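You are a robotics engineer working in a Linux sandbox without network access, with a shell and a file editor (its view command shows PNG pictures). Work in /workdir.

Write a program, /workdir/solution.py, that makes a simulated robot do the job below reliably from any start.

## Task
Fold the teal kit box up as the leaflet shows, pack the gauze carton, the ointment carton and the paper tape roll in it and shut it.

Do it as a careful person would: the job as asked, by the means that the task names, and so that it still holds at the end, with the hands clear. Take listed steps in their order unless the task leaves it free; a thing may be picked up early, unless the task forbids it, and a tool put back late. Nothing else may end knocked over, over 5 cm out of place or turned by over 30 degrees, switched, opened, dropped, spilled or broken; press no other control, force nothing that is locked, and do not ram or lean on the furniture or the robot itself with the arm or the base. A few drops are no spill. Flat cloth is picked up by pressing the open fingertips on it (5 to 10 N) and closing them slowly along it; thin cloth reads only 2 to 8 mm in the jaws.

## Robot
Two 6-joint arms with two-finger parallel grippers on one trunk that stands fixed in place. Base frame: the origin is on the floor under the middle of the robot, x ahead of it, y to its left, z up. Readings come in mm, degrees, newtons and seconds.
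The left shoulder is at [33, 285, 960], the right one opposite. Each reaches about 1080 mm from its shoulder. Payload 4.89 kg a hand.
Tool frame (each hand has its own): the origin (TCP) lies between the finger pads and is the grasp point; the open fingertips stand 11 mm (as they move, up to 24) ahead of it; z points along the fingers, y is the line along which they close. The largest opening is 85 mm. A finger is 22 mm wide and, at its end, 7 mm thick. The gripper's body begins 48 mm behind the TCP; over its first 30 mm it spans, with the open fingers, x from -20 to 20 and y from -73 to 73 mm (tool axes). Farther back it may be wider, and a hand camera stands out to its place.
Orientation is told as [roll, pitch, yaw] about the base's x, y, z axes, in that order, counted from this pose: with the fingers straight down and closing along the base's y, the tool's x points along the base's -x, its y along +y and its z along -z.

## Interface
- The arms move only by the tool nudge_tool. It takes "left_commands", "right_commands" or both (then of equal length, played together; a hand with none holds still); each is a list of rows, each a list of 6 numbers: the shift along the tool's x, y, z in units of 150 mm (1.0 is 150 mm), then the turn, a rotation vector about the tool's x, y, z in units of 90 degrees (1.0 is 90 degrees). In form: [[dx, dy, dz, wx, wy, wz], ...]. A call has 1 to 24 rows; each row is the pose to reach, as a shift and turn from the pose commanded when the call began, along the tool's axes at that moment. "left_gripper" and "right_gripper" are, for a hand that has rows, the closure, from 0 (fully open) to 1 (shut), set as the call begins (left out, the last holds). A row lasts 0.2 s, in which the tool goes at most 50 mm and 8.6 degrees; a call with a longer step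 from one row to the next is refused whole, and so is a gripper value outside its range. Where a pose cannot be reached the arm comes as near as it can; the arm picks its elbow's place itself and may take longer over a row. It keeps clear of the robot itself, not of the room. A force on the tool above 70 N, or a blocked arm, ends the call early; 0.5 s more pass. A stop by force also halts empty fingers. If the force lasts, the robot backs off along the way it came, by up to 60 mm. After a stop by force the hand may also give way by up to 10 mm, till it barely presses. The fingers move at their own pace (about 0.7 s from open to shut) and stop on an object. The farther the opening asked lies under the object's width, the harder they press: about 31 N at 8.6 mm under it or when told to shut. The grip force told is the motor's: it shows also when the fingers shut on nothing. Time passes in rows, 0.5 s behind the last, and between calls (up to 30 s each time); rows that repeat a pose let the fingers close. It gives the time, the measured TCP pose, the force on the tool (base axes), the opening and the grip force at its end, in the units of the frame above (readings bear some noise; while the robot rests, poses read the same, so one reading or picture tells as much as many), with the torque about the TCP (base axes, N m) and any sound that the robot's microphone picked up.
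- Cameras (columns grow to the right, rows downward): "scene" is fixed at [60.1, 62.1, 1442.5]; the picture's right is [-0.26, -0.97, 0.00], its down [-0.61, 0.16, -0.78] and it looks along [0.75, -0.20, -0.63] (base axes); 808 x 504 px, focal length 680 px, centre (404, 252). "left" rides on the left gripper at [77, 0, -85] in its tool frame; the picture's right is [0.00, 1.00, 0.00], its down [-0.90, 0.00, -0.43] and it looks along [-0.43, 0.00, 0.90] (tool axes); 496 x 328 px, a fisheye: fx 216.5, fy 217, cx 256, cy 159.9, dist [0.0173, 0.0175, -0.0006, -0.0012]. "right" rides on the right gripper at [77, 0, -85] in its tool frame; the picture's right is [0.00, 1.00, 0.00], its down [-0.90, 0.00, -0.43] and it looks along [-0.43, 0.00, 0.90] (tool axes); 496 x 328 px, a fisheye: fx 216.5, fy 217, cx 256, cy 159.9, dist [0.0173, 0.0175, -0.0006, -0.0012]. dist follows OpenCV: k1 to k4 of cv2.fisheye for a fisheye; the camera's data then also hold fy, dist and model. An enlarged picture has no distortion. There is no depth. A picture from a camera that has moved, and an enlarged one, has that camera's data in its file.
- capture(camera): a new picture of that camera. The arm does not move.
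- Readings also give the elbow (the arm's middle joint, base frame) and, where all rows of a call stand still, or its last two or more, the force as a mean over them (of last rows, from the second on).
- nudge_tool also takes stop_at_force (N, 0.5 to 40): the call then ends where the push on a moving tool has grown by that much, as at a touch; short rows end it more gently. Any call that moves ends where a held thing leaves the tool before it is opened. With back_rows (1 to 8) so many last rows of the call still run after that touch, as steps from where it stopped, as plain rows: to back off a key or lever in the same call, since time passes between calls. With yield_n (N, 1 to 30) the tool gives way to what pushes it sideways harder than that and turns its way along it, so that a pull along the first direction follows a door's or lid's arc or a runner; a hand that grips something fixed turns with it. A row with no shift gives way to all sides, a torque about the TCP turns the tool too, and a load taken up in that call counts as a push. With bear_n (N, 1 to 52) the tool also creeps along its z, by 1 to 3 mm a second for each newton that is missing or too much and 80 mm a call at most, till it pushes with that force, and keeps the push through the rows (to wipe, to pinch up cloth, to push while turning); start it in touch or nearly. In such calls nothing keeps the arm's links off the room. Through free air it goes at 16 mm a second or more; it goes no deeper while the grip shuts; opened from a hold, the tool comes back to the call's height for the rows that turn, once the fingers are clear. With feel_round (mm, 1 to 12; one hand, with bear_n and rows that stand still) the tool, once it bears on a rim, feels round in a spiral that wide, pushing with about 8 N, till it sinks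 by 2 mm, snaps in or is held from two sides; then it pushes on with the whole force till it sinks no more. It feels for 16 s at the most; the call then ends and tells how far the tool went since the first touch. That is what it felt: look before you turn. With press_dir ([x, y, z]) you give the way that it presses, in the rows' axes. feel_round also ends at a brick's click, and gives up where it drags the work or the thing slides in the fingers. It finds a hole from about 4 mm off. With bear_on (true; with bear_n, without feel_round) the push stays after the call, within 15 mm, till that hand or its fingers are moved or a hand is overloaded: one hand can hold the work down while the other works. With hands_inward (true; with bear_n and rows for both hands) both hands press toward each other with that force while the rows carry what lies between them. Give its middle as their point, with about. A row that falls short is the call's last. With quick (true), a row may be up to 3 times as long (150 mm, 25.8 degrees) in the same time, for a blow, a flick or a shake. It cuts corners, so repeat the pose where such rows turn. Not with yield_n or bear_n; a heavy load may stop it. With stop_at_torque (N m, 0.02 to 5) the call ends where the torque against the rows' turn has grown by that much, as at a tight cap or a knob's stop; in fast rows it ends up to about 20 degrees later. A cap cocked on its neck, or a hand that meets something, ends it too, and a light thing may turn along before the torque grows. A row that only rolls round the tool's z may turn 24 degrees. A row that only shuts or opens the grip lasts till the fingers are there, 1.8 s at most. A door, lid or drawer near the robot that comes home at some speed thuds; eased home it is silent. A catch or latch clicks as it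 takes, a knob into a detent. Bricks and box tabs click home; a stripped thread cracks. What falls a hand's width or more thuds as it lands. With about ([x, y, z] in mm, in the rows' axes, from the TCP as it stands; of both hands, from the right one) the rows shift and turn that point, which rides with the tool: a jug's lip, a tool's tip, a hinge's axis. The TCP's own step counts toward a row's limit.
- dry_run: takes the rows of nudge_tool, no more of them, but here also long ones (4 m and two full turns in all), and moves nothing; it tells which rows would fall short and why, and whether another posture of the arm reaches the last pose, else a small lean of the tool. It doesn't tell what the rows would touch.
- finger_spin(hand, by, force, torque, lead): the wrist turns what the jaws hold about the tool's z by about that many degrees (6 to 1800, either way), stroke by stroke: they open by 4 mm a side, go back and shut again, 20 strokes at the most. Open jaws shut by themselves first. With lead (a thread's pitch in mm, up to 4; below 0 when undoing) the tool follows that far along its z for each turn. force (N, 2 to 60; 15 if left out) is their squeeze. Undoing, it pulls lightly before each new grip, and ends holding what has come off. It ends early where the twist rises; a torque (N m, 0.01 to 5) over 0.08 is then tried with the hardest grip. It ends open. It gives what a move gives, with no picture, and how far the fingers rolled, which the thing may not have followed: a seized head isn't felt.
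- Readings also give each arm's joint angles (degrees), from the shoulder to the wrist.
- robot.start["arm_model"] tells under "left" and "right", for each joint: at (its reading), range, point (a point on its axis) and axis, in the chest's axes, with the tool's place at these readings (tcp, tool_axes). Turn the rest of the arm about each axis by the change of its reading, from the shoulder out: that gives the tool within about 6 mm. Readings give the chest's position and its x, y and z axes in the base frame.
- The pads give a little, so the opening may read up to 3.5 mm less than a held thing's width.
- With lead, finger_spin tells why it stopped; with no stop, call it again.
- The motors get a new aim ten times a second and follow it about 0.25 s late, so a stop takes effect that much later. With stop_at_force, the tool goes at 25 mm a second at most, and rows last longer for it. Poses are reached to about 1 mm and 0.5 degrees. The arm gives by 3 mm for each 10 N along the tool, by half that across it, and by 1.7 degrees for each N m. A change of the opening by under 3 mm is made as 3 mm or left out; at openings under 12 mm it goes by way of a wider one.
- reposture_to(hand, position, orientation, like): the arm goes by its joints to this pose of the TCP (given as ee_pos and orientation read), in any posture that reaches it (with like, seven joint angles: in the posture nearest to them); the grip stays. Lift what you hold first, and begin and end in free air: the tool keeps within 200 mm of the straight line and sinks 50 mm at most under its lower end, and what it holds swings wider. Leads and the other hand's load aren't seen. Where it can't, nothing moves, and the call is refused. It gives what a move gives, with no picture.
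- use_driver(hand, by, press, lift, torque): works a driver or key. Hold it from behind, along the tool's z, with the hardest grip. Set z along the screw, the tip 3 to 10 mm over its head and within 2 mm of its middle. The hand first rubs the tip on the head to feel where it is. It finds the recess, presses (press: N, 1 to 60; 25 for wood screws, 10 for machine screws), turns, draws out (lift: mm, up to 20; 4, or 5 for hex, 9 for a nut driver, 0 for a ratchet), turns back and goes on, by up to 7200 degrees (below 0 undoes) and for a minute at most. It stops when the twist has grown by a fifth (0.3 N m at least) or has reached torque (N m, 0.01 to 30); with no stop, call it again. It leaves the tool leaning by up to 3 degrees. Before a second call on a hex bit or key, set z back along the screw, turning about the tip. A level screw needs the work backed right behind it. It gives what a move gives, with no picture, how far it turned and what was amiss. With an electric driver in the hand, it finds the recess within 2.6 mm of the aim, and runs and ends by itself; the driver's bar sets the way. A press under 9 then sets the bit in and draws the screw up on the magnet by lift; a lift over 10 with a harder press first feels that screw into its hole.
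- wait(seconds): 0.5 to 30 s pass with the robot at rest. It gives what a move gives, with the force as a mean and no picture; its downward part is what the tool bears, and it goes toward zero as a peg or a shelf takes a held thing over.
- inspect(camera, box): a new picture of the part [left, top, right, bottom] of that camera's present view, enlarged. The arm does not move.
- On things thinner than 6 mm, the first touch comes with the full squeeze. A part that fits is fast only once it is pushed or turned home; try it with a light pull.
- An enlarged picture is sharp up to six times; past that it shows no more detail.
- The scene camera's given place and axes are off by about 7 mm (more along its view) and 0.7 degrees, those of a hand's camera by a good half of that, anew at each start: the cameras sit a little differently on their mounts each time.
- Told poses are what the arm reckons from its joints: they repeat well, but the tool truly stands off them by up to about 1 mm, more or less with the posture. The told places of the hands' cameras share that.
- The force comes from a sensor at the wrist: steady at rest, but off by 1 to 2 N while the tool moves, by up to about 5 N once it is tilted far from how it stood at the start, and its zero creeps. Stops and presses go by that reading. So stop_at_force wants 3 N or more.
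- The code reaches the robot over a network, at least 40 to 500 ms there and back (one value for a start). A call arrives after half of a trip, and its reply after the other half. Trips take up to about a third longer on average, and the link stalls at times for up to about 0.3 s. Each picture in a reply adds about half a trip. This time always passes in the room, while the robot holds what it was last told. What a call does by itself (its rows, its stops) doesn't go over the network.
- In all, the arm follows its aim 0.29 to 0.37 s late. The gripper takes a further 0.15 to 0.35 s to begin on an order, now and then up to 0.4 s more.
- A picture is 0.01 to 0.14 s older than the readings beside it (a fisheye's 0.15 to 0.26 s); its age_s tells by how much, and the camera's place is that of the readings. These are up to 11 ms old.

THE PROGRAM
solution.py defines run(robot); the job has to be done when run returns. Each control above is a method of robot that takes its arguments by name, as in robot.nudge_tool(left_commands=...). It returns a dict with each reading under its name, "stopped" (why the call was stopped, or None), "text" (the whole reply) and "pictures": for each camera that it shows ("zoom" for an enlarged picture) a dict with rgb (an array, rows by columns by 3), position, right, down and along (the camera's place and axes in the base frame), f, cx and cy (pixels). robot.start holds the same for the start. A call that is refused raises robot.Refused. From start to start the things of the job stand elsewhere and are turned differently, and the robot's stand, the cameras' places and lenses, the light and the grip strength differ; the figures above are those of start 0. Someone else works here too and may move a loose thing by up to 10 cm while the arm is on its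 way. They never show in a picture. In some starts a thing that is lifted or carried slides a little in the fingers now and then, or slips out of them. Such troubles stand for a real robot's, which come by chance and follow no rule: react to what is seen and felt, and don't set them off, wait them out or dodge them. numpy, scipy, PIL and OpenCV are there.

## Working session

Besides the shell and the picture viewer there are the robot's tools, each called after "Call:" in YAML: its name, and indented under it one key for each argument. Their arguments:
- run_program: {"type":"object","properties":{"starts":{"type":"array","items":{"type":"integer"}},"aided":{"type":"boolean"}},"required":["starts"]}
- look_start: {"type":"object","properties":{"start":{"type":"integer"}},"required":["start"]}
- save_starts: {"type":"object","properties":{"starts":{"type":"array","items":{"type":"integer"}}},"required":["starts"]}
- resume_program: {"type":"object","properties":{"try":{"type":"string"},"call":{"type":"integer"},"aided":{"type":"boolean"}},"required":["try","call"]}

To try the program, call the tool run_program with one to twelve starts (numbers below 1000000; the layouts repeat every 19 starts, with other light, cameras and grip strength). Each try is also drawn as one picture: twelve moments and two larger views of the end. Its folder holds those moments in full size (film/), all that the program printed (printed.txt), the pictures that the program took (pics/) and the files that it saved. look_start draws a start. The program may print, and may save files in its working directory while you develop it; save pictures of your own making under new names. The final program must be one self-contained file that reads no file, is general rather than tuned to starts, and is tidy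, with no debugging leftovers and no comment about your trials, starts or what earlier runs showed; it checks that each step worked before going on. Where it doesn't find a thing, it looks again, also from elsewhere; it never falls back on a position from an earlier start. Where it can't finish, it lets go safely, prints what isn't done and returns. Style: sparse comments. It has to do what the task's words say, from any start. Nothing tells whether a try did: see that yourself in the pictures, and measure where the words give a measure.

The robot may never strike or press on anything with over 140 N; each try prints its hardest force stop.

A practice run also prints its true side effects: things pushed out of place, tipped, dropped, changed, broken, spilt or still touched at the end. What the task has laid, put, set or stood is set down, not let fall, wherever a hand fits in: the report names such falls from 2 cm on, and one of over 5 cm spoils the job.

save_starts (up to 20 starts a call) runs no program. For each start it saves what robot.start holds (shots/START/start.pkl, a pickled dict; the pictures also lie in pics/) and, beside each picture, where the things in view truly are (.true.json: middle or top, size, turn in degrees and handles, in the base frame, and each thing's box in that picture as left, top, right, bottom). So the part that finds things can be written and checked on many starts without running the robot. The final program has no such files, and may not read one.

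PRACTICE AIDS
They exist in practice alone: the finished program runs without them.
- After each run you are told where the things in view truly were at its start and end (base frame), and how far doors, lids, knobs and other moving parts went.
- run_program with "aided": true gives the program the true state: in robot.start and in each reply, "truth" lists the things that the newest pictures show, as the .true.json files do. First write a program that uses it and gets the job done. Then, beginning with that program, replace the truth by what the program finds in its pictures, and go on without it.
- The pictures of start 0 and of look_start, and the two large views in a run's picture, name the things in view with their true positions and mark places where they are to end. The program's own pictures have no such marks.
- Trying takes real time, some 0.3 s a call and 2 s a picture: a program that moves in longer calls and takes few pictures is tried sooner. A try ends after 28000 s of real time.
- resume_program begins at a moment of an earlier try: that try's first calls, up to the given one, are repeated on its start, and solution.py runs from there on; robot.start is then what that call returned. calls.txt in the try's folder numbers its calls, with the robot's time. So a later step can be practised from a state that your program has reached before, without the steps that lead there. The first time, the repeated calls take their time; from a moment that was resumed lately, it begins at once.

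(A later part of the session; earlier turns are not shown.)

```bash
cd /workdir && ls && cat lib0.py && cat exp/e9.py exp/e10.py exp/e11.py
```

```text
arm.py
dev.py
exp
geo.py
kin.py
lib0.py
mont.py
pics
runs
shots
solution.py
start0
import numpy as np, cv2
from scipy.spatial.transform import Rotation as Rot
R0=np.diag([-1.,1,-1])
def rv(v): return Rot.from_rotvec(np.radians(v)).as_matrix()
def rz(a): return rv([0,0,a])
def ang(A,B): return np.degrees(Rot.from_matrix(A.T@B).magnitude())
np.set_printoptions(suppress=True,linewidth=200)
class Bot:
    def __init__(s,robot):
        s.r=robot; s.last=robot.start; s.T={}; s.cmd={}; s.n=0; s.sc=None
        s.take(robot.start)
        for h in ('left','right'): s.cmd[h]=s.pose(h)
    def take(s,d):
        if 'left_ee_pos' in d: s.last=d
        for l in d.get('text','').split('\n'):
            if any(w in l.lower() for w in ('sound','click','thud','heard')): print('  >>',l[:100])
        t=d.get('truth')
        if t:
            if isinstance(t,dict): t=t.get('things',t)
            for x in t: s.T[x['name']]=x
        return d
    def pose(s,h):
        return np.array(s.last[h+'_ee_pos'],float),Rot.from_euler('xyz',s.last[h+'_orientation'],degrees=True).as_matrix()@R0
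    def force(s,h): return np.array(s.last[h+'_force'],float)
    def go(s,left=None,right=None,lg=None,rg=None,step=40,turn=8,hold=0,**kw):
        W={h:(w if isinstance(w,list) else [w]) for h,w in (('left',left),('right',right)) if w is not None}
        for h,g in (('left',lg),('right',rg)):
            if g is not None and h not in W: W[h]=[s.cmd[h]]
        for h in W:
            if np.linalg.norm(s.force(h))<5.5 and np.linalg.norm(s.pose(h)[0]-s.cmd[h][0])>3: s.cmd[h]=s.pose(h)
        n=max(len(w) for w in W.values())
        P={h:[] for h in W}; cur={h:s.cmd[h] for h in W}
        for i in range(n):
            tg={h:W[h][min(i,len(W[h])-1)] for h in W}
            k=max(1,max(int(np.ceil(max(np.linalg.norm(tg[h][0]-cur[h][0])/step,ang(cur[h][1],tg[h][1])/turn)-1e-6)) for h in W))
            for h in W:
                w=Rot.from_matrix(cur[h][1].T@tg[h][1]).as_rotvec()
                for j in range(1,k+1):
                    P[h].append((cur[h][0]+(tg[h][0]-cur[h][0])*j/k,cur[h][1]@Rot.from_rotvec(w*j/k).as_matrix()))
            cur=tg
        for h in W:
            P[h]+=[P[h][-1]]*hold; k=np.array([ik(h,*q) for q in P[h]])
            if k[:,0].max()>795 or k[:,1].min()<15: print('  reach',h,k[:,0].max().round(),k[:,1].min().round())
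        N=len(next(iter(P.values())))
        for a in range(0,N,24):
            args=dict(kw)
            for h in W:
                p,R=s.cmd[h]
                args[h+'_commands']=[list(R.T@(q-p)/150)+list(np.degrees(Rot.from_matrix(R.T@Q).as_rotvec())/90) for q,Q in P[h][a:a+24]]
                g=lg if h=='left' else rg
                if g is not None and a==0: args[h+'_gripper']=float(g)
            d=s.take(s.r.nudge_tool(**args)); s.n+=1
            for h in W: s.cmd[h]=P[h][a:a+24][-1]
            if d['stopped']:
                print('  stopped:',d['stopped'][:70])
                for h in W: s.cmd[h]=s.pose(h)
                if 'limit' in d['stopped']: s.cap(); print(s.angles()); raise SystemError('force')
                if 'left the tool' in d['stopped'] and not kw:
                    return s.go(**{h:W[h][-1] for h in W},step=step,turn=turn,hold=hold)
                break
        for h in W:
            e=np.linalg.norm(s.pose(h)[0]-s.cmd[h][0]); ea=ang(s.pose(h)[1],s.cmd[h][1])
            if (e>6 or ea>3) and np.linalg.norm(s.force(h))<8: print('  off',h,round(e,1),round(ea,1),[l for l in d['text'].split('\n') if not l.startswith(("left_","right_","chest","time","left joints","right joints"))])
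        return d
    def sync(s):
        for h in s.cmd: s.cmd[h]=s.pose(h)
    def cap(s,cam='scene'): return s.take(s.r.capture(camera=cam))
    def zoom(s,P,w=200,cam='scene'):
        c=s.sc=s.sc or s.r.start['pictures'].get('scene') or s.cap()['pictures']['scene']
        Q=np.array(P)-np.array(c['position']); z=Q@np.array(c['along'])
        u=c['cx']+c['f']*(Q@np.array(c['right']))/z; v=c['cy']+c['f']*(Q@np.array(c['down']))/z
        r=w*c['f']/z
        return s.take(s.r.inspect(camera='scene',box=[int(max(0,u-r)),int(max(0,v-r*.62)),int(min(808,u+r)),int(min(504,v+r*.62))]))
    def angles(s):
        return ' '.join(f"{''.join(w[0] for w in n.split()[3:]) if n!='teal kit box lid' else 'lid'}={t['now']:.0f}" for n,t in sorted(s.T.items()) if 'now' in t and abs(t['now'])>0.5)+f" box {s.T['teal kit box']['centre']} {s.T['teal kit box']['yaw']} t{s.T['teal kit box']['tilt']}"
class Frame:
    def __init__(s,b,o,yaw): s.b=b; s.o=np.array([o[0],o[1],740.]); s.B=rz(yaw)
    def W(s,p,R,off=(0,0,24)):
        "pose with the tool point off at box point p; R in box axes"
        R=s.B@R; return (s.o+s.B@np.array(p,float)-R@np.array(off,float),R)
    def F(s,h): return (s.B.T@s.b.force(h)).round(1)
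    def L(s,h,off=(0,0,24)): p,R=s.b.pose(h); return (s.B.T@(p+R@np.array(off,float)-s.o)).round(1)
    def rep(s,t='',off=(0,0,24)): print(t,'R',s.L('right',off),s.F('right'),'L',s.L('left'),s.F('left'))
    def see(s,p=(0,0,0),w=200): s.b.zoom(s.o+s.B@np.array(p,float),w); print('    ',s.b.angles())
def ori(spin,lx=0,ly=0):
    "spin 0: camera to box -x; lx, ly: the wrist leans toward box +x, +y"
    return rv([-ly,lx,0])@rz(spin)@R0
def boxf(b):
    t=b.T['teal kit box']; return Frame(b,t['centre'],t['yaw'])
def arc_pose(f,sg,th,lean,ly=0,y=0,s=16,hx=91.5,L=48):
    "closed finger, narrow side, under a flap hinged at x=sg*hx"
    a=np.radians(th); ph=np.radians(90-lean)
    e=np.array([np.cos(a),np.sin(a)]); n=np.array([np.sin(a),-np.cos(a)])
    p=(L*e-s*np.array([np.cos(ph),np.sin(ph)]) if a<ph else (L-s)*e)+1.4*n+[hx,1.4]
    R=rv([0,sg*lean,0])@rv([-ly,0,0])@rz(180 if sg>0 else 0)@R0
    return f.W((sg*p[0],y,p[1]),R,(-11,0,24))
def ear_pose(f,sx,sy,th,lx=0,ly=0,r=38,z=14,wall=84):
    "closed finger on the outer face of an ear"
    a=np.radians(th); hx=91.5+26*np.cos(np.radians(wall))
    e=np.array([-np.sin(a),np.cos(a)]); n=np.array([np.cos(a),np.sin(a)])
    p=np.array([hx,70.7])+r*e+n*(1.4+11*abs(n[0])+7*abs(n[1]))
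    return f.W((sx*p[0],sy*p[1],z),ori(180 if sx>0 else 0,lx,ly))

def fr_pose(f,p,lean,x,lx=0):
    "closed finger, narrow side facing +y, its tip edge at (y,z)=p, wrist leaning to -y"
    return f.W((x,p[0],p[1]),rv([lean,0,0])@rv([0,lx,0])@rz(90)@R0,(-11,0,24))
def fr_arc(th,lean,L=100,s=16):
    a=np.radians(th); ph=np.radians(90-lean)
    e=np.array([np.cos(a),np.sin(a)]); n=np.array([np.sin(a),-np.cos(a)])
    p=(L*e-s*np.array([np.cos(ph),np.sin(ph)]) if a<ph else (L-s)*e)+1.4*n+[74,1.4]
    return (-p[0],p[1])
def up(b,h,d=70): p,R=b.cmd[h]; return (p+[0,0,d],R)

def lift_pose(f,sy,th,r=36,L=60,depth=18,xe=91.5,spin=0,hy=74):
    a=np.radians(th); e=np.array([np.cos(a),np.sin(a)]); n=np.array([np.sin(a),-np.cos(a)])
    c=np.array([hy,1.4])+r*e+n*(1.4+7*abs(np.sin(a))+11/np.sin(np.radians(L))*abs(np.cos(a)))
    return f.W((xe,sy*c[0],c[1]),ori(spin,L),(0,0,24-depth))
def ik(h,p,R,chest=np.array([0,0,960.])):
    s=1 if h=='left' else -1
    b=chest+[60,420*s,0]; z=R[:,2]; W=p-242*z; d=W-b
    rho=np.hypot(d[0],d[1]); az=np.arctan2(d[1],d[0])+s*np.arcsin(min(1,134/rho))
    r=np.array([np.cos(az),np.sin(az),0]); m=np.array([-r[1],r[0],0])
    a=np.cross(z,m); sn=np.linalg.norm(a); a/=sn
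    W4=W-100*a; u,v=(W4-b)@r,(W4-b)[2]
    return np.hypot(u,v),np.degrees(np.arcsin(min(sn,1)))

def flap_pose(f,o,out,th,L,lean,side=0,s=14,spin=0):
    "finger under a flap hinged at o that lies along out; wrist leans outward by lean and along the hinge by side"
    out=np.array([*out,0.]); up_=np.array([0,0,1.]); ax=np.cross(up_,out)
    a=np.radians(th); ph=np.radians(90-lean)
    e=np.array([np.cos(a),np.sin(a)]); n=np.array([np.sin(a),-np.cos(a)])
    p=(L*e-s*np.array([np.cos(ph),np.sin(ph)]) if a<ph else (L-s)*e)+1.4*n
    R=rv(ax*lean)@rv(-out*side)@rz(np.degrees(np.arctan2(out[1],out[0]))+180+spin)@R0
    ox=-11 if spin==0 else 11
    if th>90+lean+30: ox=ox*max(-1,1-(th-120-lean)/10)
    return f.W(np.array([*o,1.4])+out*p[0]+up_*p[1],R,(ox,0,24))
def run(robot):
    b=Bot(robot); f=Frame(b,(550,-9),-136); TO=(0,0,11)
    def S(t,p=(0,180,30),w=170): f.rep(t); f.see(p,w)
    P=lambda t,**k: lift_pose(f,1,t,r=27,xe=75,hy=260,spin=180,**k)
    b.go(right=f.W((170,290,60),ori(180,50))); b.go(right=P(-15,depth=-40)); b.go(right=P(-15,depth=13))
    b.go(right=[P(t,depth=13) for t in range(-5,106,10)]); S('flap up')
    b.go(right=P(40,depth=13)); b.go(right=P(40,depth=-40)); b.go(right=up(b,'right',60))
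    ln=lambda t: float(np.interp(t,[80,170],[20,10]))
    A=lambda t: flap_pose(f,(35,260),(0,1),t,40,ln(t),20,s=12,spin=180)
    p=A(45); b.go(right=(p[0]+f.B@[0,25,60],p[1])); b.go(right=(p[0]+f.B@[0,25,0],p[1]))
    b.go(right=[A(t) for t in range(45,176,8)],hold=1); S('175')
    b.take(robot.wait(seconds=10))
    b.go(right=[A(t) for t in range(160,69,-10)]); b.go(right=up(b,'right',70),left=up(b,'left',20)); b.go(left=up(b,'left',90),hold=1); b.sync(); S('back')
    f=boxf(b)
    RL=ori(270,0,-12)
    fin=np.array([[x,y,z] for x in (-11,11) for y in (-7,7) for z in np.arange(-10,24.1,2)])
    def C(bw,ld,s=95,x=66,gap=0):
        a=np.radians(bw); c=np.radians(bw+ld); h=np.array([0,74+48*np.cos(a),1.4+48*np.sin(a)])
        e=np.array([0,np.cos(c),np.sin(c)]); n=np.array([0,np.sin(c),-np.cos(c)])
        R=ori(180,60); Q=(fin-[0,0,24])@R.T+[x,0,0]; Q=Q[Q[:,0]<88.6]
        return f.W(h+s*e+n*(1.4+gap-(Q@n).min())+[x,0,0],R)
    p=C(-5,0,s=-10,x=74)
    b.go(left=f.W((0,-80,90),RL),right=f.W((190,110,90),ori(180,50)))
    b.go(left=f.W((0,-80,60),RL),right=(p[0]+f.B@[60,0,0],p[1]))
    b.go(left=f.W((0,-80,45),RL),right=p); S('hold',(0,40,60),200)
    b.go(right=[C(t,0,s=np.interp(t,[20,70],[-10,95]),x=np.interp(t,[20,70],[74,66])) for t in range(0,91,6)]); S('bw90',(0,40,60),200)
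    c=0
    for ld in (40,55,72,82,90):
        b.go(right=[C(90,t) for t in np.linspace(c,ld,8)],hold=1); S(ld,(0,0,60),170); c=ld
    b.go(right=C(90,90,gap=-4),hold=2); S('press',(0,0,60),170)
    b.go(right=C(90,70),left=up(b,'left',60),step=5); S('free',(0,0,60),170)
    b.go(right=C(90,20)); b.take(robot.wait(seconds=10)); S('later',(0,0,60),170)
def run(robot):
    b=Bot(robot); f=Frame(b,(550,-9),-136); TO=(0,0,11)
    def S(t,p=(0,180,30),w=170): f.rep(t); f.see(p,w)
    b.go(left=up(b,'left',20),right=up(b,'right',10)); b.sync(); b.cap()
    f=boxf(b)
    RL=ori(90,0,-12)
    fin=np.array([[x,y,z] for x in (-11,11) for y in (-7,7) for z in np.arange(-10,24.1,2)])
    def C(bw,ld,s=95,x=66,gap=0):
        a=np.radians(bw); c=np.radians(bw+ld); h=np.array([0,74+48*np.cos(a),1.4+48*np.sin(a)])
        e=np.array([0,np.cos(c),np.sin(c)]); n=np.array([0,np.sin(c),-np.cos(c)])
        R=ori(180,60); Q=(fin-[0,0,24])@R.T+[x,0,0]; Q=Q[Q[:,0]<88.6]
        return f.W(h+s*e+n*(1.4+gap-(Q@n).min())+[x,0,0],R)
    p=C(-5,0,s=-10,x=74)
    b.go(left=f.W((0,-80,90),RL),right=f.W((190,110,90),ori(180,50)))
    b.go(left=f.W((0,-80,60),RL),right=(p[0]+f.B@[60,0,0],p[1]))
    b.go(left=f.W((0,-80,45),RL),right=p); S('hold',(0,40,60),200)
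    b.go(right=[C(t,0,s=np.interp(t,[20,70],[-10,95]),x=np.interp(t,[20,70],[74,66])) for t in range(0,91,6)]); S('bw90',(0,40,60),200)
    c=0
    for ld in (40,55,72,82,90):
        b.go(right=[C(90,t) for t in np.linspace(c,ld,8)],hold=1); S(ld,(0,0,60),170); c=ld
    b.go(right=C(90,90,gap=-4),hold=2); S('press',(0,0,60),170)
    b.go(right=C(90,70),left=up(b,'left',60),step=5); S('free',(0,0,60),170)
    b.go(right=C(90,20)); b.take(robot.wait(seconds=10)); S('later',(0,0,60),170)
def run(robot):
    b=Bot(robot); f=Frame(b,(557,0),-138)
    def S(t,p=(0,0,60),w=150): f.rep(t); f.see(p,w)
    RL=ori(90,0,-12)
    b.go(left=up(b,'left',25),hold=2); b.cmd['left']=b.pose('left')
    b.go(left=f.W((0,-48,62),RL)); b.go(left=f.W((0,-48,44),RL),step=3,hold=2); S('44')
    b.go(left=f.W((0,-48,39),RL),step=3,hold=2); S('39'); b.take(robot.wait(seconds=10))
    b.go(right=up(b,'right',90)); b.go(left=f.W((0,-48,62),RL),step=3); S('62'); b.go(left=f.W((0,-38,110),RL),step=6); S('110')
```

```bash
cd /workdir && cat exp/e4.py exp/e5.py exp/e6.py exp/e7.py exp/e8.py; cat dev.py mont.py arm.py
```

```text
def run(robot):
    b=Bot(robot); f=Frame(b,(656,-90),-132)
    TO=(0,0,11)
    A=lambda t: arc_pose(f,-1,t,35 if t<90 else max(20,35-(t-90)/4),-15,-20)
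    for top,w in ((142,(30,)),(142,(30,30)),(158,(10,))):
        b.go(left=[A(t) for t in np.linspace(70,top,12)],hold=1); f.see()
        for s in w: b.take(robot.wait(seconds=s))
        f.rep('held',TO); f.see()
        b.go(left=[A(t) for t in np.linspace(top,65,10)]); f.see()
    b.go(left=up(b,'left',80),right=up(b,'right',80))
    RL=ori(0,-20,-15)
    b.go(left=f.W((0,0,90),RL),right=f.W((190,10,90),ori(180,45)),rg=1)
    b.go(left=f.W((0,0,12),RL),right=f.W((175,10,-20),ori(180,45)))
    b.go(left=f.W((0,0,-2),RL),right=arc_pose(f,1,-5,45,0,10),step=10); f.rep('hold')
    ln=lambda t: 45 if t<70 else 45-(t-70)/4
    b.go(right=[arc_pose(f,1,t,ln(t),0,10) for t in range(0,161,5)]); f.rep('arc'); f.see()
    b.take(robot.wait(seconds=20)); f.see()
    b.go(right=[arc_pose(f,1,t,ln(t),0,10) for t in range(150,59,-10)]); f.rep('back'); f.see()
def run(robot):
    b=Bot(robot); f=Frame(b,(658,-90),-132)
    b.go(right=up(b,'right',70),left=up(b,'left',20),hold=2); b.sync()
    RL=ori(0,-10,-30)
    b.go(left=f.W((0,-30,20),RL)); b.go(left=f.W((0,-30,2),RL))
    for sx in (1,-1):
        P=lambda t,**k: f.W(f.B.T@(ear_pose(f,sx,1,t,wall=89,**k)[0]-f.o)-[0,0,24],ori(180,0,15))
        b.go(right=P(-50,z=80)); b.go(right=P(-50))
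        b.go(right=[P(t) for t in range(-40,161,10)])
        b.go(right=[P(t) for t in range(140,49,-15)])
        b.go(right=up(b,'right',70))
    RR=ori(180,15,25)
    b.go(left=up(b,'left',80))
    b.go(left=f.W((20,-110,90),ori(180,0,-15)),right=f.W((0,30,90),RR))
    b.go(right=f.W((0,30,15),RR)); b.go(right=f.W((0,30,-1),RR)); f.rep('hold')
    for sx in (1,-1):
        P=lambda t,**k: f.W(f.B.T@(ear_pose(f,sx,-1,t,wall=89,**k)[0]-f.o)-[0,0,24],ori(180,0,-12))
        b.go(left=P(-50,z=80)); b.go(left=P(-50))
        b.go(left=[P(t) for t in list(range(-40,151,10))+[154]]); f.see(); b.take(robot.wait(seconds=10))
        b.go(left=[P(t) for t in range(140,60,-15)]); f.see()
        b.go(left=up(b,'left',70))
    b.go(left=fr_pose(f,(-200,70),45,80))
    b.go(left=fr_pose(f,(-200,-16),45,80))
    b.go(left=fr_pose(f,fr_arc(-3,45),45,80),step=10); f.rep('under')
    b.go(left=[fr_pose(f,fr_arc(t,45),45,80) for t in range(0,46,5)]); f.rep('45')
    b.go(left=[fr_pose(f,fr_arc(t,45,L=100-(t-45)*1),45,80-(t-45)*1.77) for t in range(45,91,5)]); f.rep('90'); f.see((0,-60,20),130)
    def S(t): f.rep(t); f.see((0,-60,30),130)
    def P(be,r=36):
        a=np.radians(be); e=np.array([np.sin(a),np.cos(a)]); n=np.array([-np.cos(a),np.sin(a)])
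        h=np.array([-74,49.4])+7*np.array([np.sin(min(a,1.57)),np.cos(min(a,1.57))])
        return fr_pose(f,h+r*e+1.4*n,float(np.interp(be,[0,90],[45,20])),0)
    b.go(left=P(0),step=10); S('up')
    c=0
    for be in (30,60,90):
        b.go(left=[P(t) for t in np.linspace(c,be,7)]); S(be); c=be
def run(robot):
    b=Bot(robot); f=Frame(b,(658,-90),-132)
    b.take(robot.wait(seconds=5))
    b.go(left=fr_pose(f,(-135,60),30,0),hold=2); b.cmd['left']=b.pose('left'); f.see((0,-60,30),130)
    def G(y,z,lean,w=40,off=None): return f.W((0,y,z),ori(180,0,-lean),off or (0,0,21))
    R=ori(180,0,0); sg=np.sign(R[1,1])
    def Pt(p,lean): return G(p[0],p[1],lean,off=(0,sg*27,21))
    def S(t): f.rep(t,(0,0,24)); print('   w',b.last['left_grip_width'],b.last['left_grip_force'],[l for l in b.last['text'].split('\n') if 'sound' in l or 'click' in l]); f.see((0,-60,30),130)
    b.go(left=Pt((-140,45),35),lg=1-40/85)
    path=[Pt((-74-1.4-r*np.cos(np.radians(t)),1.4+r*np.sin(np.radians(t))),35) for t,r in zip(range(45,91,9),np.linspace(70,90,6))]
    b.go(left=path); S('up')
    def P(be,r=34):
        a=np.radians(be); e=np.array([np.sin(a),np.cos(a)]); n=np.array([-np.cos(a),np.sin(a)])
        h=np.array([-74,49.4])+7*np.array([np.sin(a*.7),np.cos(a*.7)])
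        return Pt(h+r*e+1.4*n,float(np.interp(be,[0,80],[35,0])))
    b.go(left=[P(t) for t in range(0,81,8)]); S(80)
    for z in (48,40,30,20,8):
        b.go(left=G(-58.5,z,0),step=4); S(z)
    for w in (28,18,0):
        b.go(left=G(-58.5-(40-max(w,10))*0.41,7,0),lg=1-w/85,step=2,hold=3); S(w)
    b.take(robot.wait(seconds=2))
    b.go(left=G(-68,7,0),lg=1-30/85,hold=3); b.go(left=G(-68,90,0)); S('off')
def run(robot):
    b=Bot(robot); f=Frame(b,(657,-90),-132)
    def S(t,p=(0,80,30),w=200): f.rep(t); f.see(p,w)
    b.go(right=up(b,'right',90),lg=1,hold=3); b.sync()
    b.go(left=f.W((0,-70,60),ori(180,0,0)),right=f.W((150,110,90),ori(180,40)))
    b.go(left=f.W((0,-70,44),ori(180,0,0)),step=3,hold=2); S('top',(0,-60,30),130)
    b.go(left=f.W((0,-70,80),ori(180,0,0))); S('rel',(0,-60,30),130)
    RL=ori(180,-10,-20)
    P=lambda t,**k: lift_pose(f,1,t,spin=180,**k)
    b.go(left=f.W((0,-10,80),RL),right=P(-12,depth=-40))
    b.go(left=f.W((0,-10,15),RL),right=P(-12))
    b.go(left=f.W((0,-10,-1),RL)); S('under')
    b.go(right=[P(t) for t in range(-5,91,5)]); S('90')
    b.go(right=[P(t) for t in range(80,29,-10)]); S('back')
    b.go(right=P(30,depth=-70))
    def Q(th,r=130,off=0):
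        a=np.radians(th); return f.W((20,74+r*np.cos(a)-(1.4+off)*np.sin(a),1.4+r*np.sin(a)+(1.4+off)*np.cos(a)),ori(180,20,0),(0,7,24))
    b.go(right=f.W((190,130,150),ori(180,30)))
    b.go(right=Q(65,130,10))
    b.go(right=[Q(t) for t in range(55,24,-5)]); S('25')
    b.go(right=Q(60)); S('rel')
    b.go(right=[Q(t) for t in range(45,-1,-5)],hold=2); S('0')
    b.go(right=Q(45)); S('rel')
    b.go(right=[Q(t) for t in range(20,-1,-5)],hold=2); b.take(robot.wait(seconds=10))
    b.go(right=Q(35)); S('rel')
def run(robot):
    b=Bot(robot); f=Frame(b,(654,-87),-134); TO=(0,0,11)
    def S(t,p=(0,180,30),w=170): f.rep(t); f.see(p,w)
    b.go(left=up(b,'left',90),right=up(b,'right',50),hold=2); b.sync()
    RV=ori(180)
    b.go(left=f.W((0,-70.5,80),RV),lg=1-35/85)
    b.go(left=f.W((0,-70.5,15),RV)); b.go(lg=1,hold=4)
    f=Frame(b,(552,-6),-134.4)
    b.go(left=f.W((0,-70.5,15),RV),step=15)
    b.go(lg=1-35/85,hold=3); b.go(left=up(b,'left',70)); b.go(lg=1); S('moved'); f=boxf(b)
    RL=ori(180,-10,-25)
    b.go(left=f.W((0,-70.5,62),RL)); b.go(left=f.W((0,-70.5,47),RL))
    for sx in (1,-1):
        P=lambda t,**k: f.W(f.B.T@(ear_pose(f,sx,1,t,wall=89,**k)[0]-f.o)-[0,0,24],ori(180,0,15))
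        b.go(right=P(55,z=80)); b.go(right=P(55))
        b.go(right=[P(t) for t in list(range(60,151,10))+[156]]); b.take(robot.wait(seconds=10))
        b.go(right=[P(t) for t in range(140,59,-15)])
        b.go(right=up(b,'right',70))
    S('ears'); f=boxf(b)
    RL=ori(90,-5,-10)
    P=lambda t,**k: lift_pose(f,1,t,spin=180,**k)
    b.go(left=up(b,'left',40))
    b.go(left=f.W((0,10,80),RL),right=f.W((190,110,90),ori(180,50))); b.go(left=f.W((0,10,15),RL),right=P(-12,depth=-50)); b.go(left=f.W((0,10,-2),RL),right=P(-12))
    b.go(right=[P(t) for t in range(-5,46,10)]); S('45')
    b.go(right=[P(t) for t in range(50,91,10)]); S('90')
    b.go(right=[P(t) for t in range(70,19,-10)]); b.go(right=P(20,depth=-70)); S('rest'); f=boxf(b)
    def Q(th,x,R,r=130,off=0):
        a=np.radians(th); return f.W((x,74+r*np.cos(a)-(1.4+off)*np.sin(a),1.4+r*np.sin(a)+(1.4+off)*np.cos(a)),R,TO)
    R=ori(270,0,5)
    b.go(right=f.W((190,150,170),ori(200,30)),rg=0); b.go(right=Q(55,36,R,off=15))
    b.go(right=[Q(t,36,R,off=1) for t in range(45,-1,-5)])
    def saw(a,pre):
        Q=rv([0,a,0]); return f.W(np.array([50,0,0])+Q@[-14,204,2.8]-[0,0,pre],Q@R,TO)
    b.go(right=saw(0,3),hold=1); b.go(left=up(b,'left',20)); b.go(left=up(b,'left',90)); S('flat')
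    ln=lambda t: float(np.interp(t,[80,170],[35,10]))
    A=lambda t: flap_pose(f,(-87.2,200),(-1,0),t,40,ln(t),20,s=12)
    p=A(42)
    b.go(left=(p[0]+f.B@[-50,-20,90],p[1]))
    b.go(right=saw(14,3),left=(p[0]+f.B@[-35,0,3],p[1]),turn=3)
    b.go(left=p,step=8); S('under')
    b.go(right=saw(-2,8),turn=3,hold=1); S('0')
    b.go(left=[A(t) for t in range(50,171,8)],hold=1); S('170')
    b.take(robot.wait(seconds=10))
    b.go(left=[A(t) for t in range(160,69,-10)]); S('back')
    b.go(left=up(b,'left',70),right=up(b,'right',20)); b.go(right=up(b,'right',50)); S('free'); f=boxf(b)
    RH=ori(0,-15,-20)
    ln=lambda t: float(np.interp(t,[80,170],[45,15]))
    A=lambda t: flap_pose(f,(87.2,200),(1,0),t,40,ln(t),0,s=12)
    p=A(-12)
    b.go(right=(p[0]+f.B@[40,0,90],p[1]),left=f.W((-15,190,80),RH),rg=1)
    b.go(right=(p[0]+f.B@[40,0,0],p[1]),left=f.W((-15,190,15),RH))
    b.go(right=p,left=f.W((-15,190,-1),RH))
    b.go(right=[A(t) for t in range(-6,171,8)],hold=1); S('170')
    b.take(robot.wait(seconds=10))
    b.go(right=[A(t) for t in range(160,69,-10)]); S('back')
import json,numpy as np,cv2
def load(p):
    d=json.load(open(p+'.json')); d['rgb']=cv2.imread(p+'.png')[:,:,::-1].copy(); return d
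def proj(c,P):
    P=np.asarray(P,float)-np.array(c['position'])
    x=P@np.array(c['right']);y=P@np.array(c['down']);z=P@np.array(c['along'])
    if c.get('model')=='fisheye':
        r=np.hypot(x,y)+1e-9;t=np.arctan2(r,z);k=c['dist']
        td=t*(1+k[0]*t**2+k[1]*t**4+k[2]*t**6+k[3]*t**8)
        return np.stack([c['cx']+c['f']*td*x/r,c['cy']+c['fy']*td*y/r],-1)
    return np.stack([c['cx']+c['f']*x/z,c['cy']+c.get('fy',c['f'])*y/z],-1)
def rect(c,o,yaw,xr,yr,s,z):
    xs=np.arange(xr[0],xr[1],1/s);ys=np.arange(yr[1],yr[0],-1/s)
    X,Y=np.meshgrid(xs,ys);a=np.radians(yaw)
    P=np.stack([o[0]+X*np.cos(a)-Y*np.sin(a),o[1]+X*np.sin(a)+Y*np.cos(a),0*X+z],-1)
    uv=(proj(c,P)-0.5).astype(np.float32)
    return cv2.remap(c['rgb'],uv[...,0],uv[...,1],cv2.INTER_LINEAR)
import sys,cv2,glob,numpy as np
# usage: mont.py run cols width idx...   (idx of files in pics/, or 'f' for film)
run=glob.glob(f'runs/{sys.argv[1]}*')[0]; cols=int(sys.argv[2]); w=int(sys.argv[3]); sel=sys.argv[4:]
fs=sorted(glob.glob(run+'/pics/*.png'))
if sel and sel[0]=='f': fs=sorted(glob.glob(run+'/film/*.png')); sel=sel[1:]
elif sel and sel[0] in('zoom','left','right','scene'): fs=[f for f in fs if sel[0] in f.split('/')[-1]]; sel=sel[1:]
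if sel:
    out=[]
    for s in sel:
        out+= fs[slice(*[int(x) if x else None for x in s.split(':')])] if ':' in s else [fs[int(s)]]
    fs=out
I=[]
for f in fs:
    im=cv2.imread(f); im=cv2.resize(im,(w,int(w*.63)),interpolation=cv2.INTER_AREA)
    im=(255*(im/255.)**0.7).astype(np.uint8)
    cv2.putText(im,f.split('/')[-1][:-4],(4,14),0,.5,(0,255,255),1); I.append(im)
while len(I)%cols: I.append(I[0]*0)
cv2.imwrite('/tmp/a.png',np.vstack([np.hstack(I[k:k+cols]) for k in range(0,len(I),cols)]))
import numpy as np
def ik(h,p,R,chest=np.array([0,0,960.])):
    s=1 if h=='left' else -1
    b=chest+[60,420*s,0]; z=R[:,2]; W=p-242*z; d=W-b
    rho=np.hypot(d[0],d[1]); az=np.arctan2(d[1],d[0])+s*np.arcsin(min(1,134/rho))
    r=np.array([np.cos(az),np.sin(az),0]); m=np.array([-r[1],r[0],0])
    a=np.cross(z,m); sn=np.linalg.norm(a); a/=sn
    W4=W-100*a; u,v=(W4-b)@r,(W4-b)[2]
    return np.hypot(u,v),np.degrees(np.arcsin(min(sn,1)))
```

```bash
cd /workdir && ls runs | tail -8; ls pics start0/pics; ls runs/028*/; cat runs/028*/printed.txt; cat runs/027*/printed.txt; cat shots/0/pics/000_scene.true.json | head -150 | tr -d ' \n' | head -c 5000
```

```text
021_start0
022_start0
023_start0
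024_start0
025_start0
026_start0
027_start0
028_start0
pics:

start0/pics:
000_left.json
000_left.png
000_right.json
000_right.png
000_scene.json
000_scene.png
calls.txt
film
film.png
pics
printed.txt
solution.py
44 R [ 68.1 -22.9  56.4] [ 4.9 -0.2  0.5] L [ -0.3 -48.5  46.1] [ 0.5 -0.9  5.3]
     bw=90 fw=89 iw=92 llw=102 ls=90 lid=93 lf=100 rbe=93 rfe=90 rlw=100 rs=90 wt=88 box [557.0, 0.0, 741.0] -138.0 t0
39 R [ 68.2 -23.1  56.5] [ 4.7 -0.2  0.8] L [ -0.3 -48.4  45.7] [ 1.2 -3.1 16.3]
     bw=90 fw=89 iw=92 llw=102 ls=90 lid=93 lf=100 rbe=93 rfe=90 rlw=100 rs=90 wt=88 box [557.0, 0.0, 741.0] -138.0 t0
62 R [ 67.6 -23.9 146.2] [ 4.9 -0.1 -0.1] L [ -0.5 -48.4  62.1] [ 0.3 -0.4  0.3]
     bw=89 fw=89 iw=92 llw=102 ls=90 lid=88 lf=100 rbe=93 rfe=90 rlw=100 rs=90 wt=88 box [557.0, 0.0, 741.0] -138.0 t0
110 R [ 67.6 -24.  146.2] [ 4.7 -0.2 -0.1] L [ -0.3 -38.  110.7] [ 0.2 -0.6  0. ]
     bw=84 fw=89 iw=92 llw=102 ls=90 lid=71 lf=100 rbe=93 rfe=90 rlw=100 rs=90 wt=88 box [557.0, 0.0, 741.0] -138.0 t0
hold R [ 74.3 109.4 -23.7] [ 4.9 -0.4  0.5] L [ -0.4 -79.1  49.4] [ 2.  -1.8 13.8]
     bw=7 fw=90 iw=92 lbe=90 llw=102 ls=89 lf=100 rbe=94 rlw=100 rs=89 wt=88 box [555.0, 0.0, 741.0] -139.0 t0
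bw90 R [ 66.9  82.8 144.5] [5.  1.1 0.3] L [ -0.7 -79.4  49.4] [ 0.9 -3.1 13.4]
     bw=86 fw=90 iw=92 lbe=90 llw=102 ls=89 lid=7 lf=100 rbe=93 rlw=100 rs=89 wt=88 box [557.0, 0.0, 745.0] -138.0 t3
40 R [ 66.9  23.6 130.8] [4.5 2.2 0.9] L [ -0.6 -79.5  49.4] [ 1.  -3.7 13.6]
     bw=91 fw=90 iw=92 lbe=90 llw=102 ls=89 lid=38 lf=100 rbe=93 rlw=100 rs=89 wt=88 box [557.0, 0.0, 746.0] -138.0 t3
55 R [ 66.9   4.2 114.6] [4.3 1.3 1.2] L [ -0.7 -78.8  49.4] [ 0.8 -1.6 13.3]
     bw=91 fw=89 iw=92 lbe=90 llw=102 ls=89 lid=55 lf=100 rbe=93 rlw=100 rs=89 wt=88 box [557.0, 0.0, 743.0] -138.0 t1
72 R [ 67.  -12.2  90.8] [4.6 0.7 1.4] L [ -0.5 -78.4  49.4] [ 0.7  0.  12.9]
     bw=91 fw=89 iw=92 lbe=90 llw=102 ls=89 lid=72 lf=100 rbe=93 rlw=100 rs=89 wt=88 box [557.0, 0.0, 742.0] -138.0 t1
82 R [ 66.7 -17.8  74.5] [4.6 0.3 1.1] L [ -0.4 -78.1  49.4] [ 0.8  0.3 12.9]
     bw=91 fw=89 iw=92 lbe=90 llw=102 ls=89 lid=82 lf=100 rbe=93 rlw=100 rs=89 wt=88 box [557.0, 0.0, 742.0] -138.0 t0
90 R [ 67.  -20.4  61. ] [ 4.3 -0.1  1.7] L [ -0.5 -78.1  49.4] [ 0.8  1.  12.8]
     bw=91 fw=89 iw=92 lbe=90 llw=102 ls=89 lid=90 lf=100 rbe=93 rlw=100 rs=89 wt=88 box [557.0, 0.0, 742.0] -138.0 t0
press R [ 67.1 -20.6  56.7] [3.6 0.2 2.4] L [ -0.5 -77.9  49.4] [ 0.8  0.9 12.6]
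     bw=91 fw=89 iw=92 lbe=90 llw=102 ls=90 lid=92 lf=100 rbe=93 rlw=100 rs=90 wt=88 box [557.0, 0.0, 742.0] -138.0 t0
free R [ 66.7 -10.4  93.9] [ 5.  -0.4  0.6] L [ -0.  -79.6 104. ] [ 0.2 -0.5  0.1]
     bw=85 fw=89 iw=92 lbe=90 llw=102 ls=90 lid=75 lf=100 rbe=89 rlw=100 rs=90 wt=88 box [557.0, 0.0, 741.0] -139.0 t0
later R [ 67.   52.3 142.3] [ 5.  -0.2  0.3] L [ -0.  -79.6 104. ] [ 0.1 -0.3 -0.4]
     bw=62 fw=89 iw=92 lbe=90 llw=102 ls=90 lid=58 lf=100 rbe=89 rlw=100 rs=90 wt=88 box [555.0, 1.0, 741.0] -140.0 t0
{"time_s":0.0,"things":[{"name":"tealkitbox","centre":[728.0,-20.0,741.0],"size":[183.0,148.0,3.0],"yaw":-131.0,"tilt":0,"foot_top_z":[740.0,743.0],"box":[249,295,419,409]},{"name":"gauzecarton","centre":[924.0,-357.0,751.0],"size":[58.0,55.0,22.0],"yaw":-38.0,"tilt":0,"foot_top_z":[740.0,762.0],"box":[489,205,531,241]},{"name":"tealkitboxinside","top":[730.0,-21.0,743.0],"size":[156.0,111.0],"yaw":-131.0},{"name":"ointmentcarton","centre":[1105.0,-297.0,750.0],"size":[92.0,28.0,21.0],"yaw":153.0,"tilt":0,"foot_top_z":[740.0,761.0],"box":[432,155,455,192]},{"name":"papertaperoll","centre":[734.0,243.0,749.0],"size":[44.0,44.0,19.0],"yaw":-72.0,"tilt":0,"foot_top_z":[740.0,759.0],"box":[115,362,154,398]},{"name":"tealkitboxinnerwall","centre":[613.0,79.0,741.0],"handles":[[601.0,89.0,741.0]],"moves":"turns","axis":[0.65,0.76,0.0],"pivot":[631.0,64.0,741.0],"now":0.0,"shut_open":[90.0,0.0],"box":[205,392,346,472]},{"name":"tealkitboxleftfrontear","centre":[728.0,132.0,741.0],"handles":[[704.0,140.0,741.0]],"moves":"turns","axis":[0.65,0.76,0.0],"pivot":[751.0,114.0,741.0],"now":-0.0,"shut_open":[90.0,0.0],"box":[201,350,248,392]},{"name":"tealkitboxwalltop","centre":[633.0,62.0,741.0],"moves":"turns","axis":[0.65,0.76,0.0],"pivot":[636.0,59.0,741.0],"now":-0.0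,"shut_open":[90.0,0.0],"box":[226,388,348,442]},{"name":"tealkitboxfrontwall","centre":[654.0,44.0,741.0],"moves":"turns","axis":[0.65,0.76,0.0],"pivot":[672.0,28.0,741.0],"now":-0.0,"shut_open":[90.0,0.0],"box":[226,363,370,440]},{"name":"tealkitboxrightbackear","centre":[727.0,-172.0,741.0],"handles":[[745.0,-182.0,741.0]],"moves":"turns","axis":[-0.65,-0.76,0.0],"pivot":[706.0,-155.0,741.0],"now":0.0,"shut_open":[90.0,0.0],"box":[420,310,457,344]},{"name":"tealkitboxrightlidwing","centre":[807.0,-227.0,741.0],"handles":[[806.0,-244.0,741.0]],"moves":"turns","axis":[-0.76,0.65,0.0],"pivot":[817.0,-211.0,741.0],"now":0.0,"shut_open":[90.0,0.0],"box":[431,259,483,310]},{"name":"tealkitboxleftside","centre":[804.0,67.0,741.0],"moves":"turns","axis":[0.76,-0.65,0.0],"pivot":[788.0,49.0,741.0],"now":0.0,"shut_open":[90.0,0.0],"box":[221,287,306,361]},{"name":"tealkitboxrightside","centre":[653.0,-108.0,741.0],"moves":"turns","axis":[-0.76,0.65,0.0],"pivot":[669.0,-90.0,741.0],"now":0.0,"shut_open":[90.0,0.0],"box":[371,334,449,422]},{"name":"tealkitboxrightfrontear","centre":[577.0,-43.0,741.0],"handles":[[563.0,-25.0,741.0]],"moves":"turns","axis":[0.65,0.76,0.0],"pivot":[599.0,-62.0,741.0],"now":-0.0,"shut_open":[90.0,0.0],"box":[350,408,403,456]},{"name":"tealkitboxbackwall","centre":[803.0,-84.0,741.0],"moves":"turns","axis":[-0.65,-0.76,0.0],"pivot":[785.0,-69.0,741.0],"now":-0.0,"shut_open":[90.0,0.0],"box":[308,276,433,333]},{"name":"tealkitboxlid","centre":[873.0,-145.0,741.0],"moves":"turns","axis":[-0.65,-0.76,0.0],"pivot":[821.0,-100.0,741.0],"now":0.0,"shut_open":[90.0,0.0],"box":[327,229,465,310]}]}
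```

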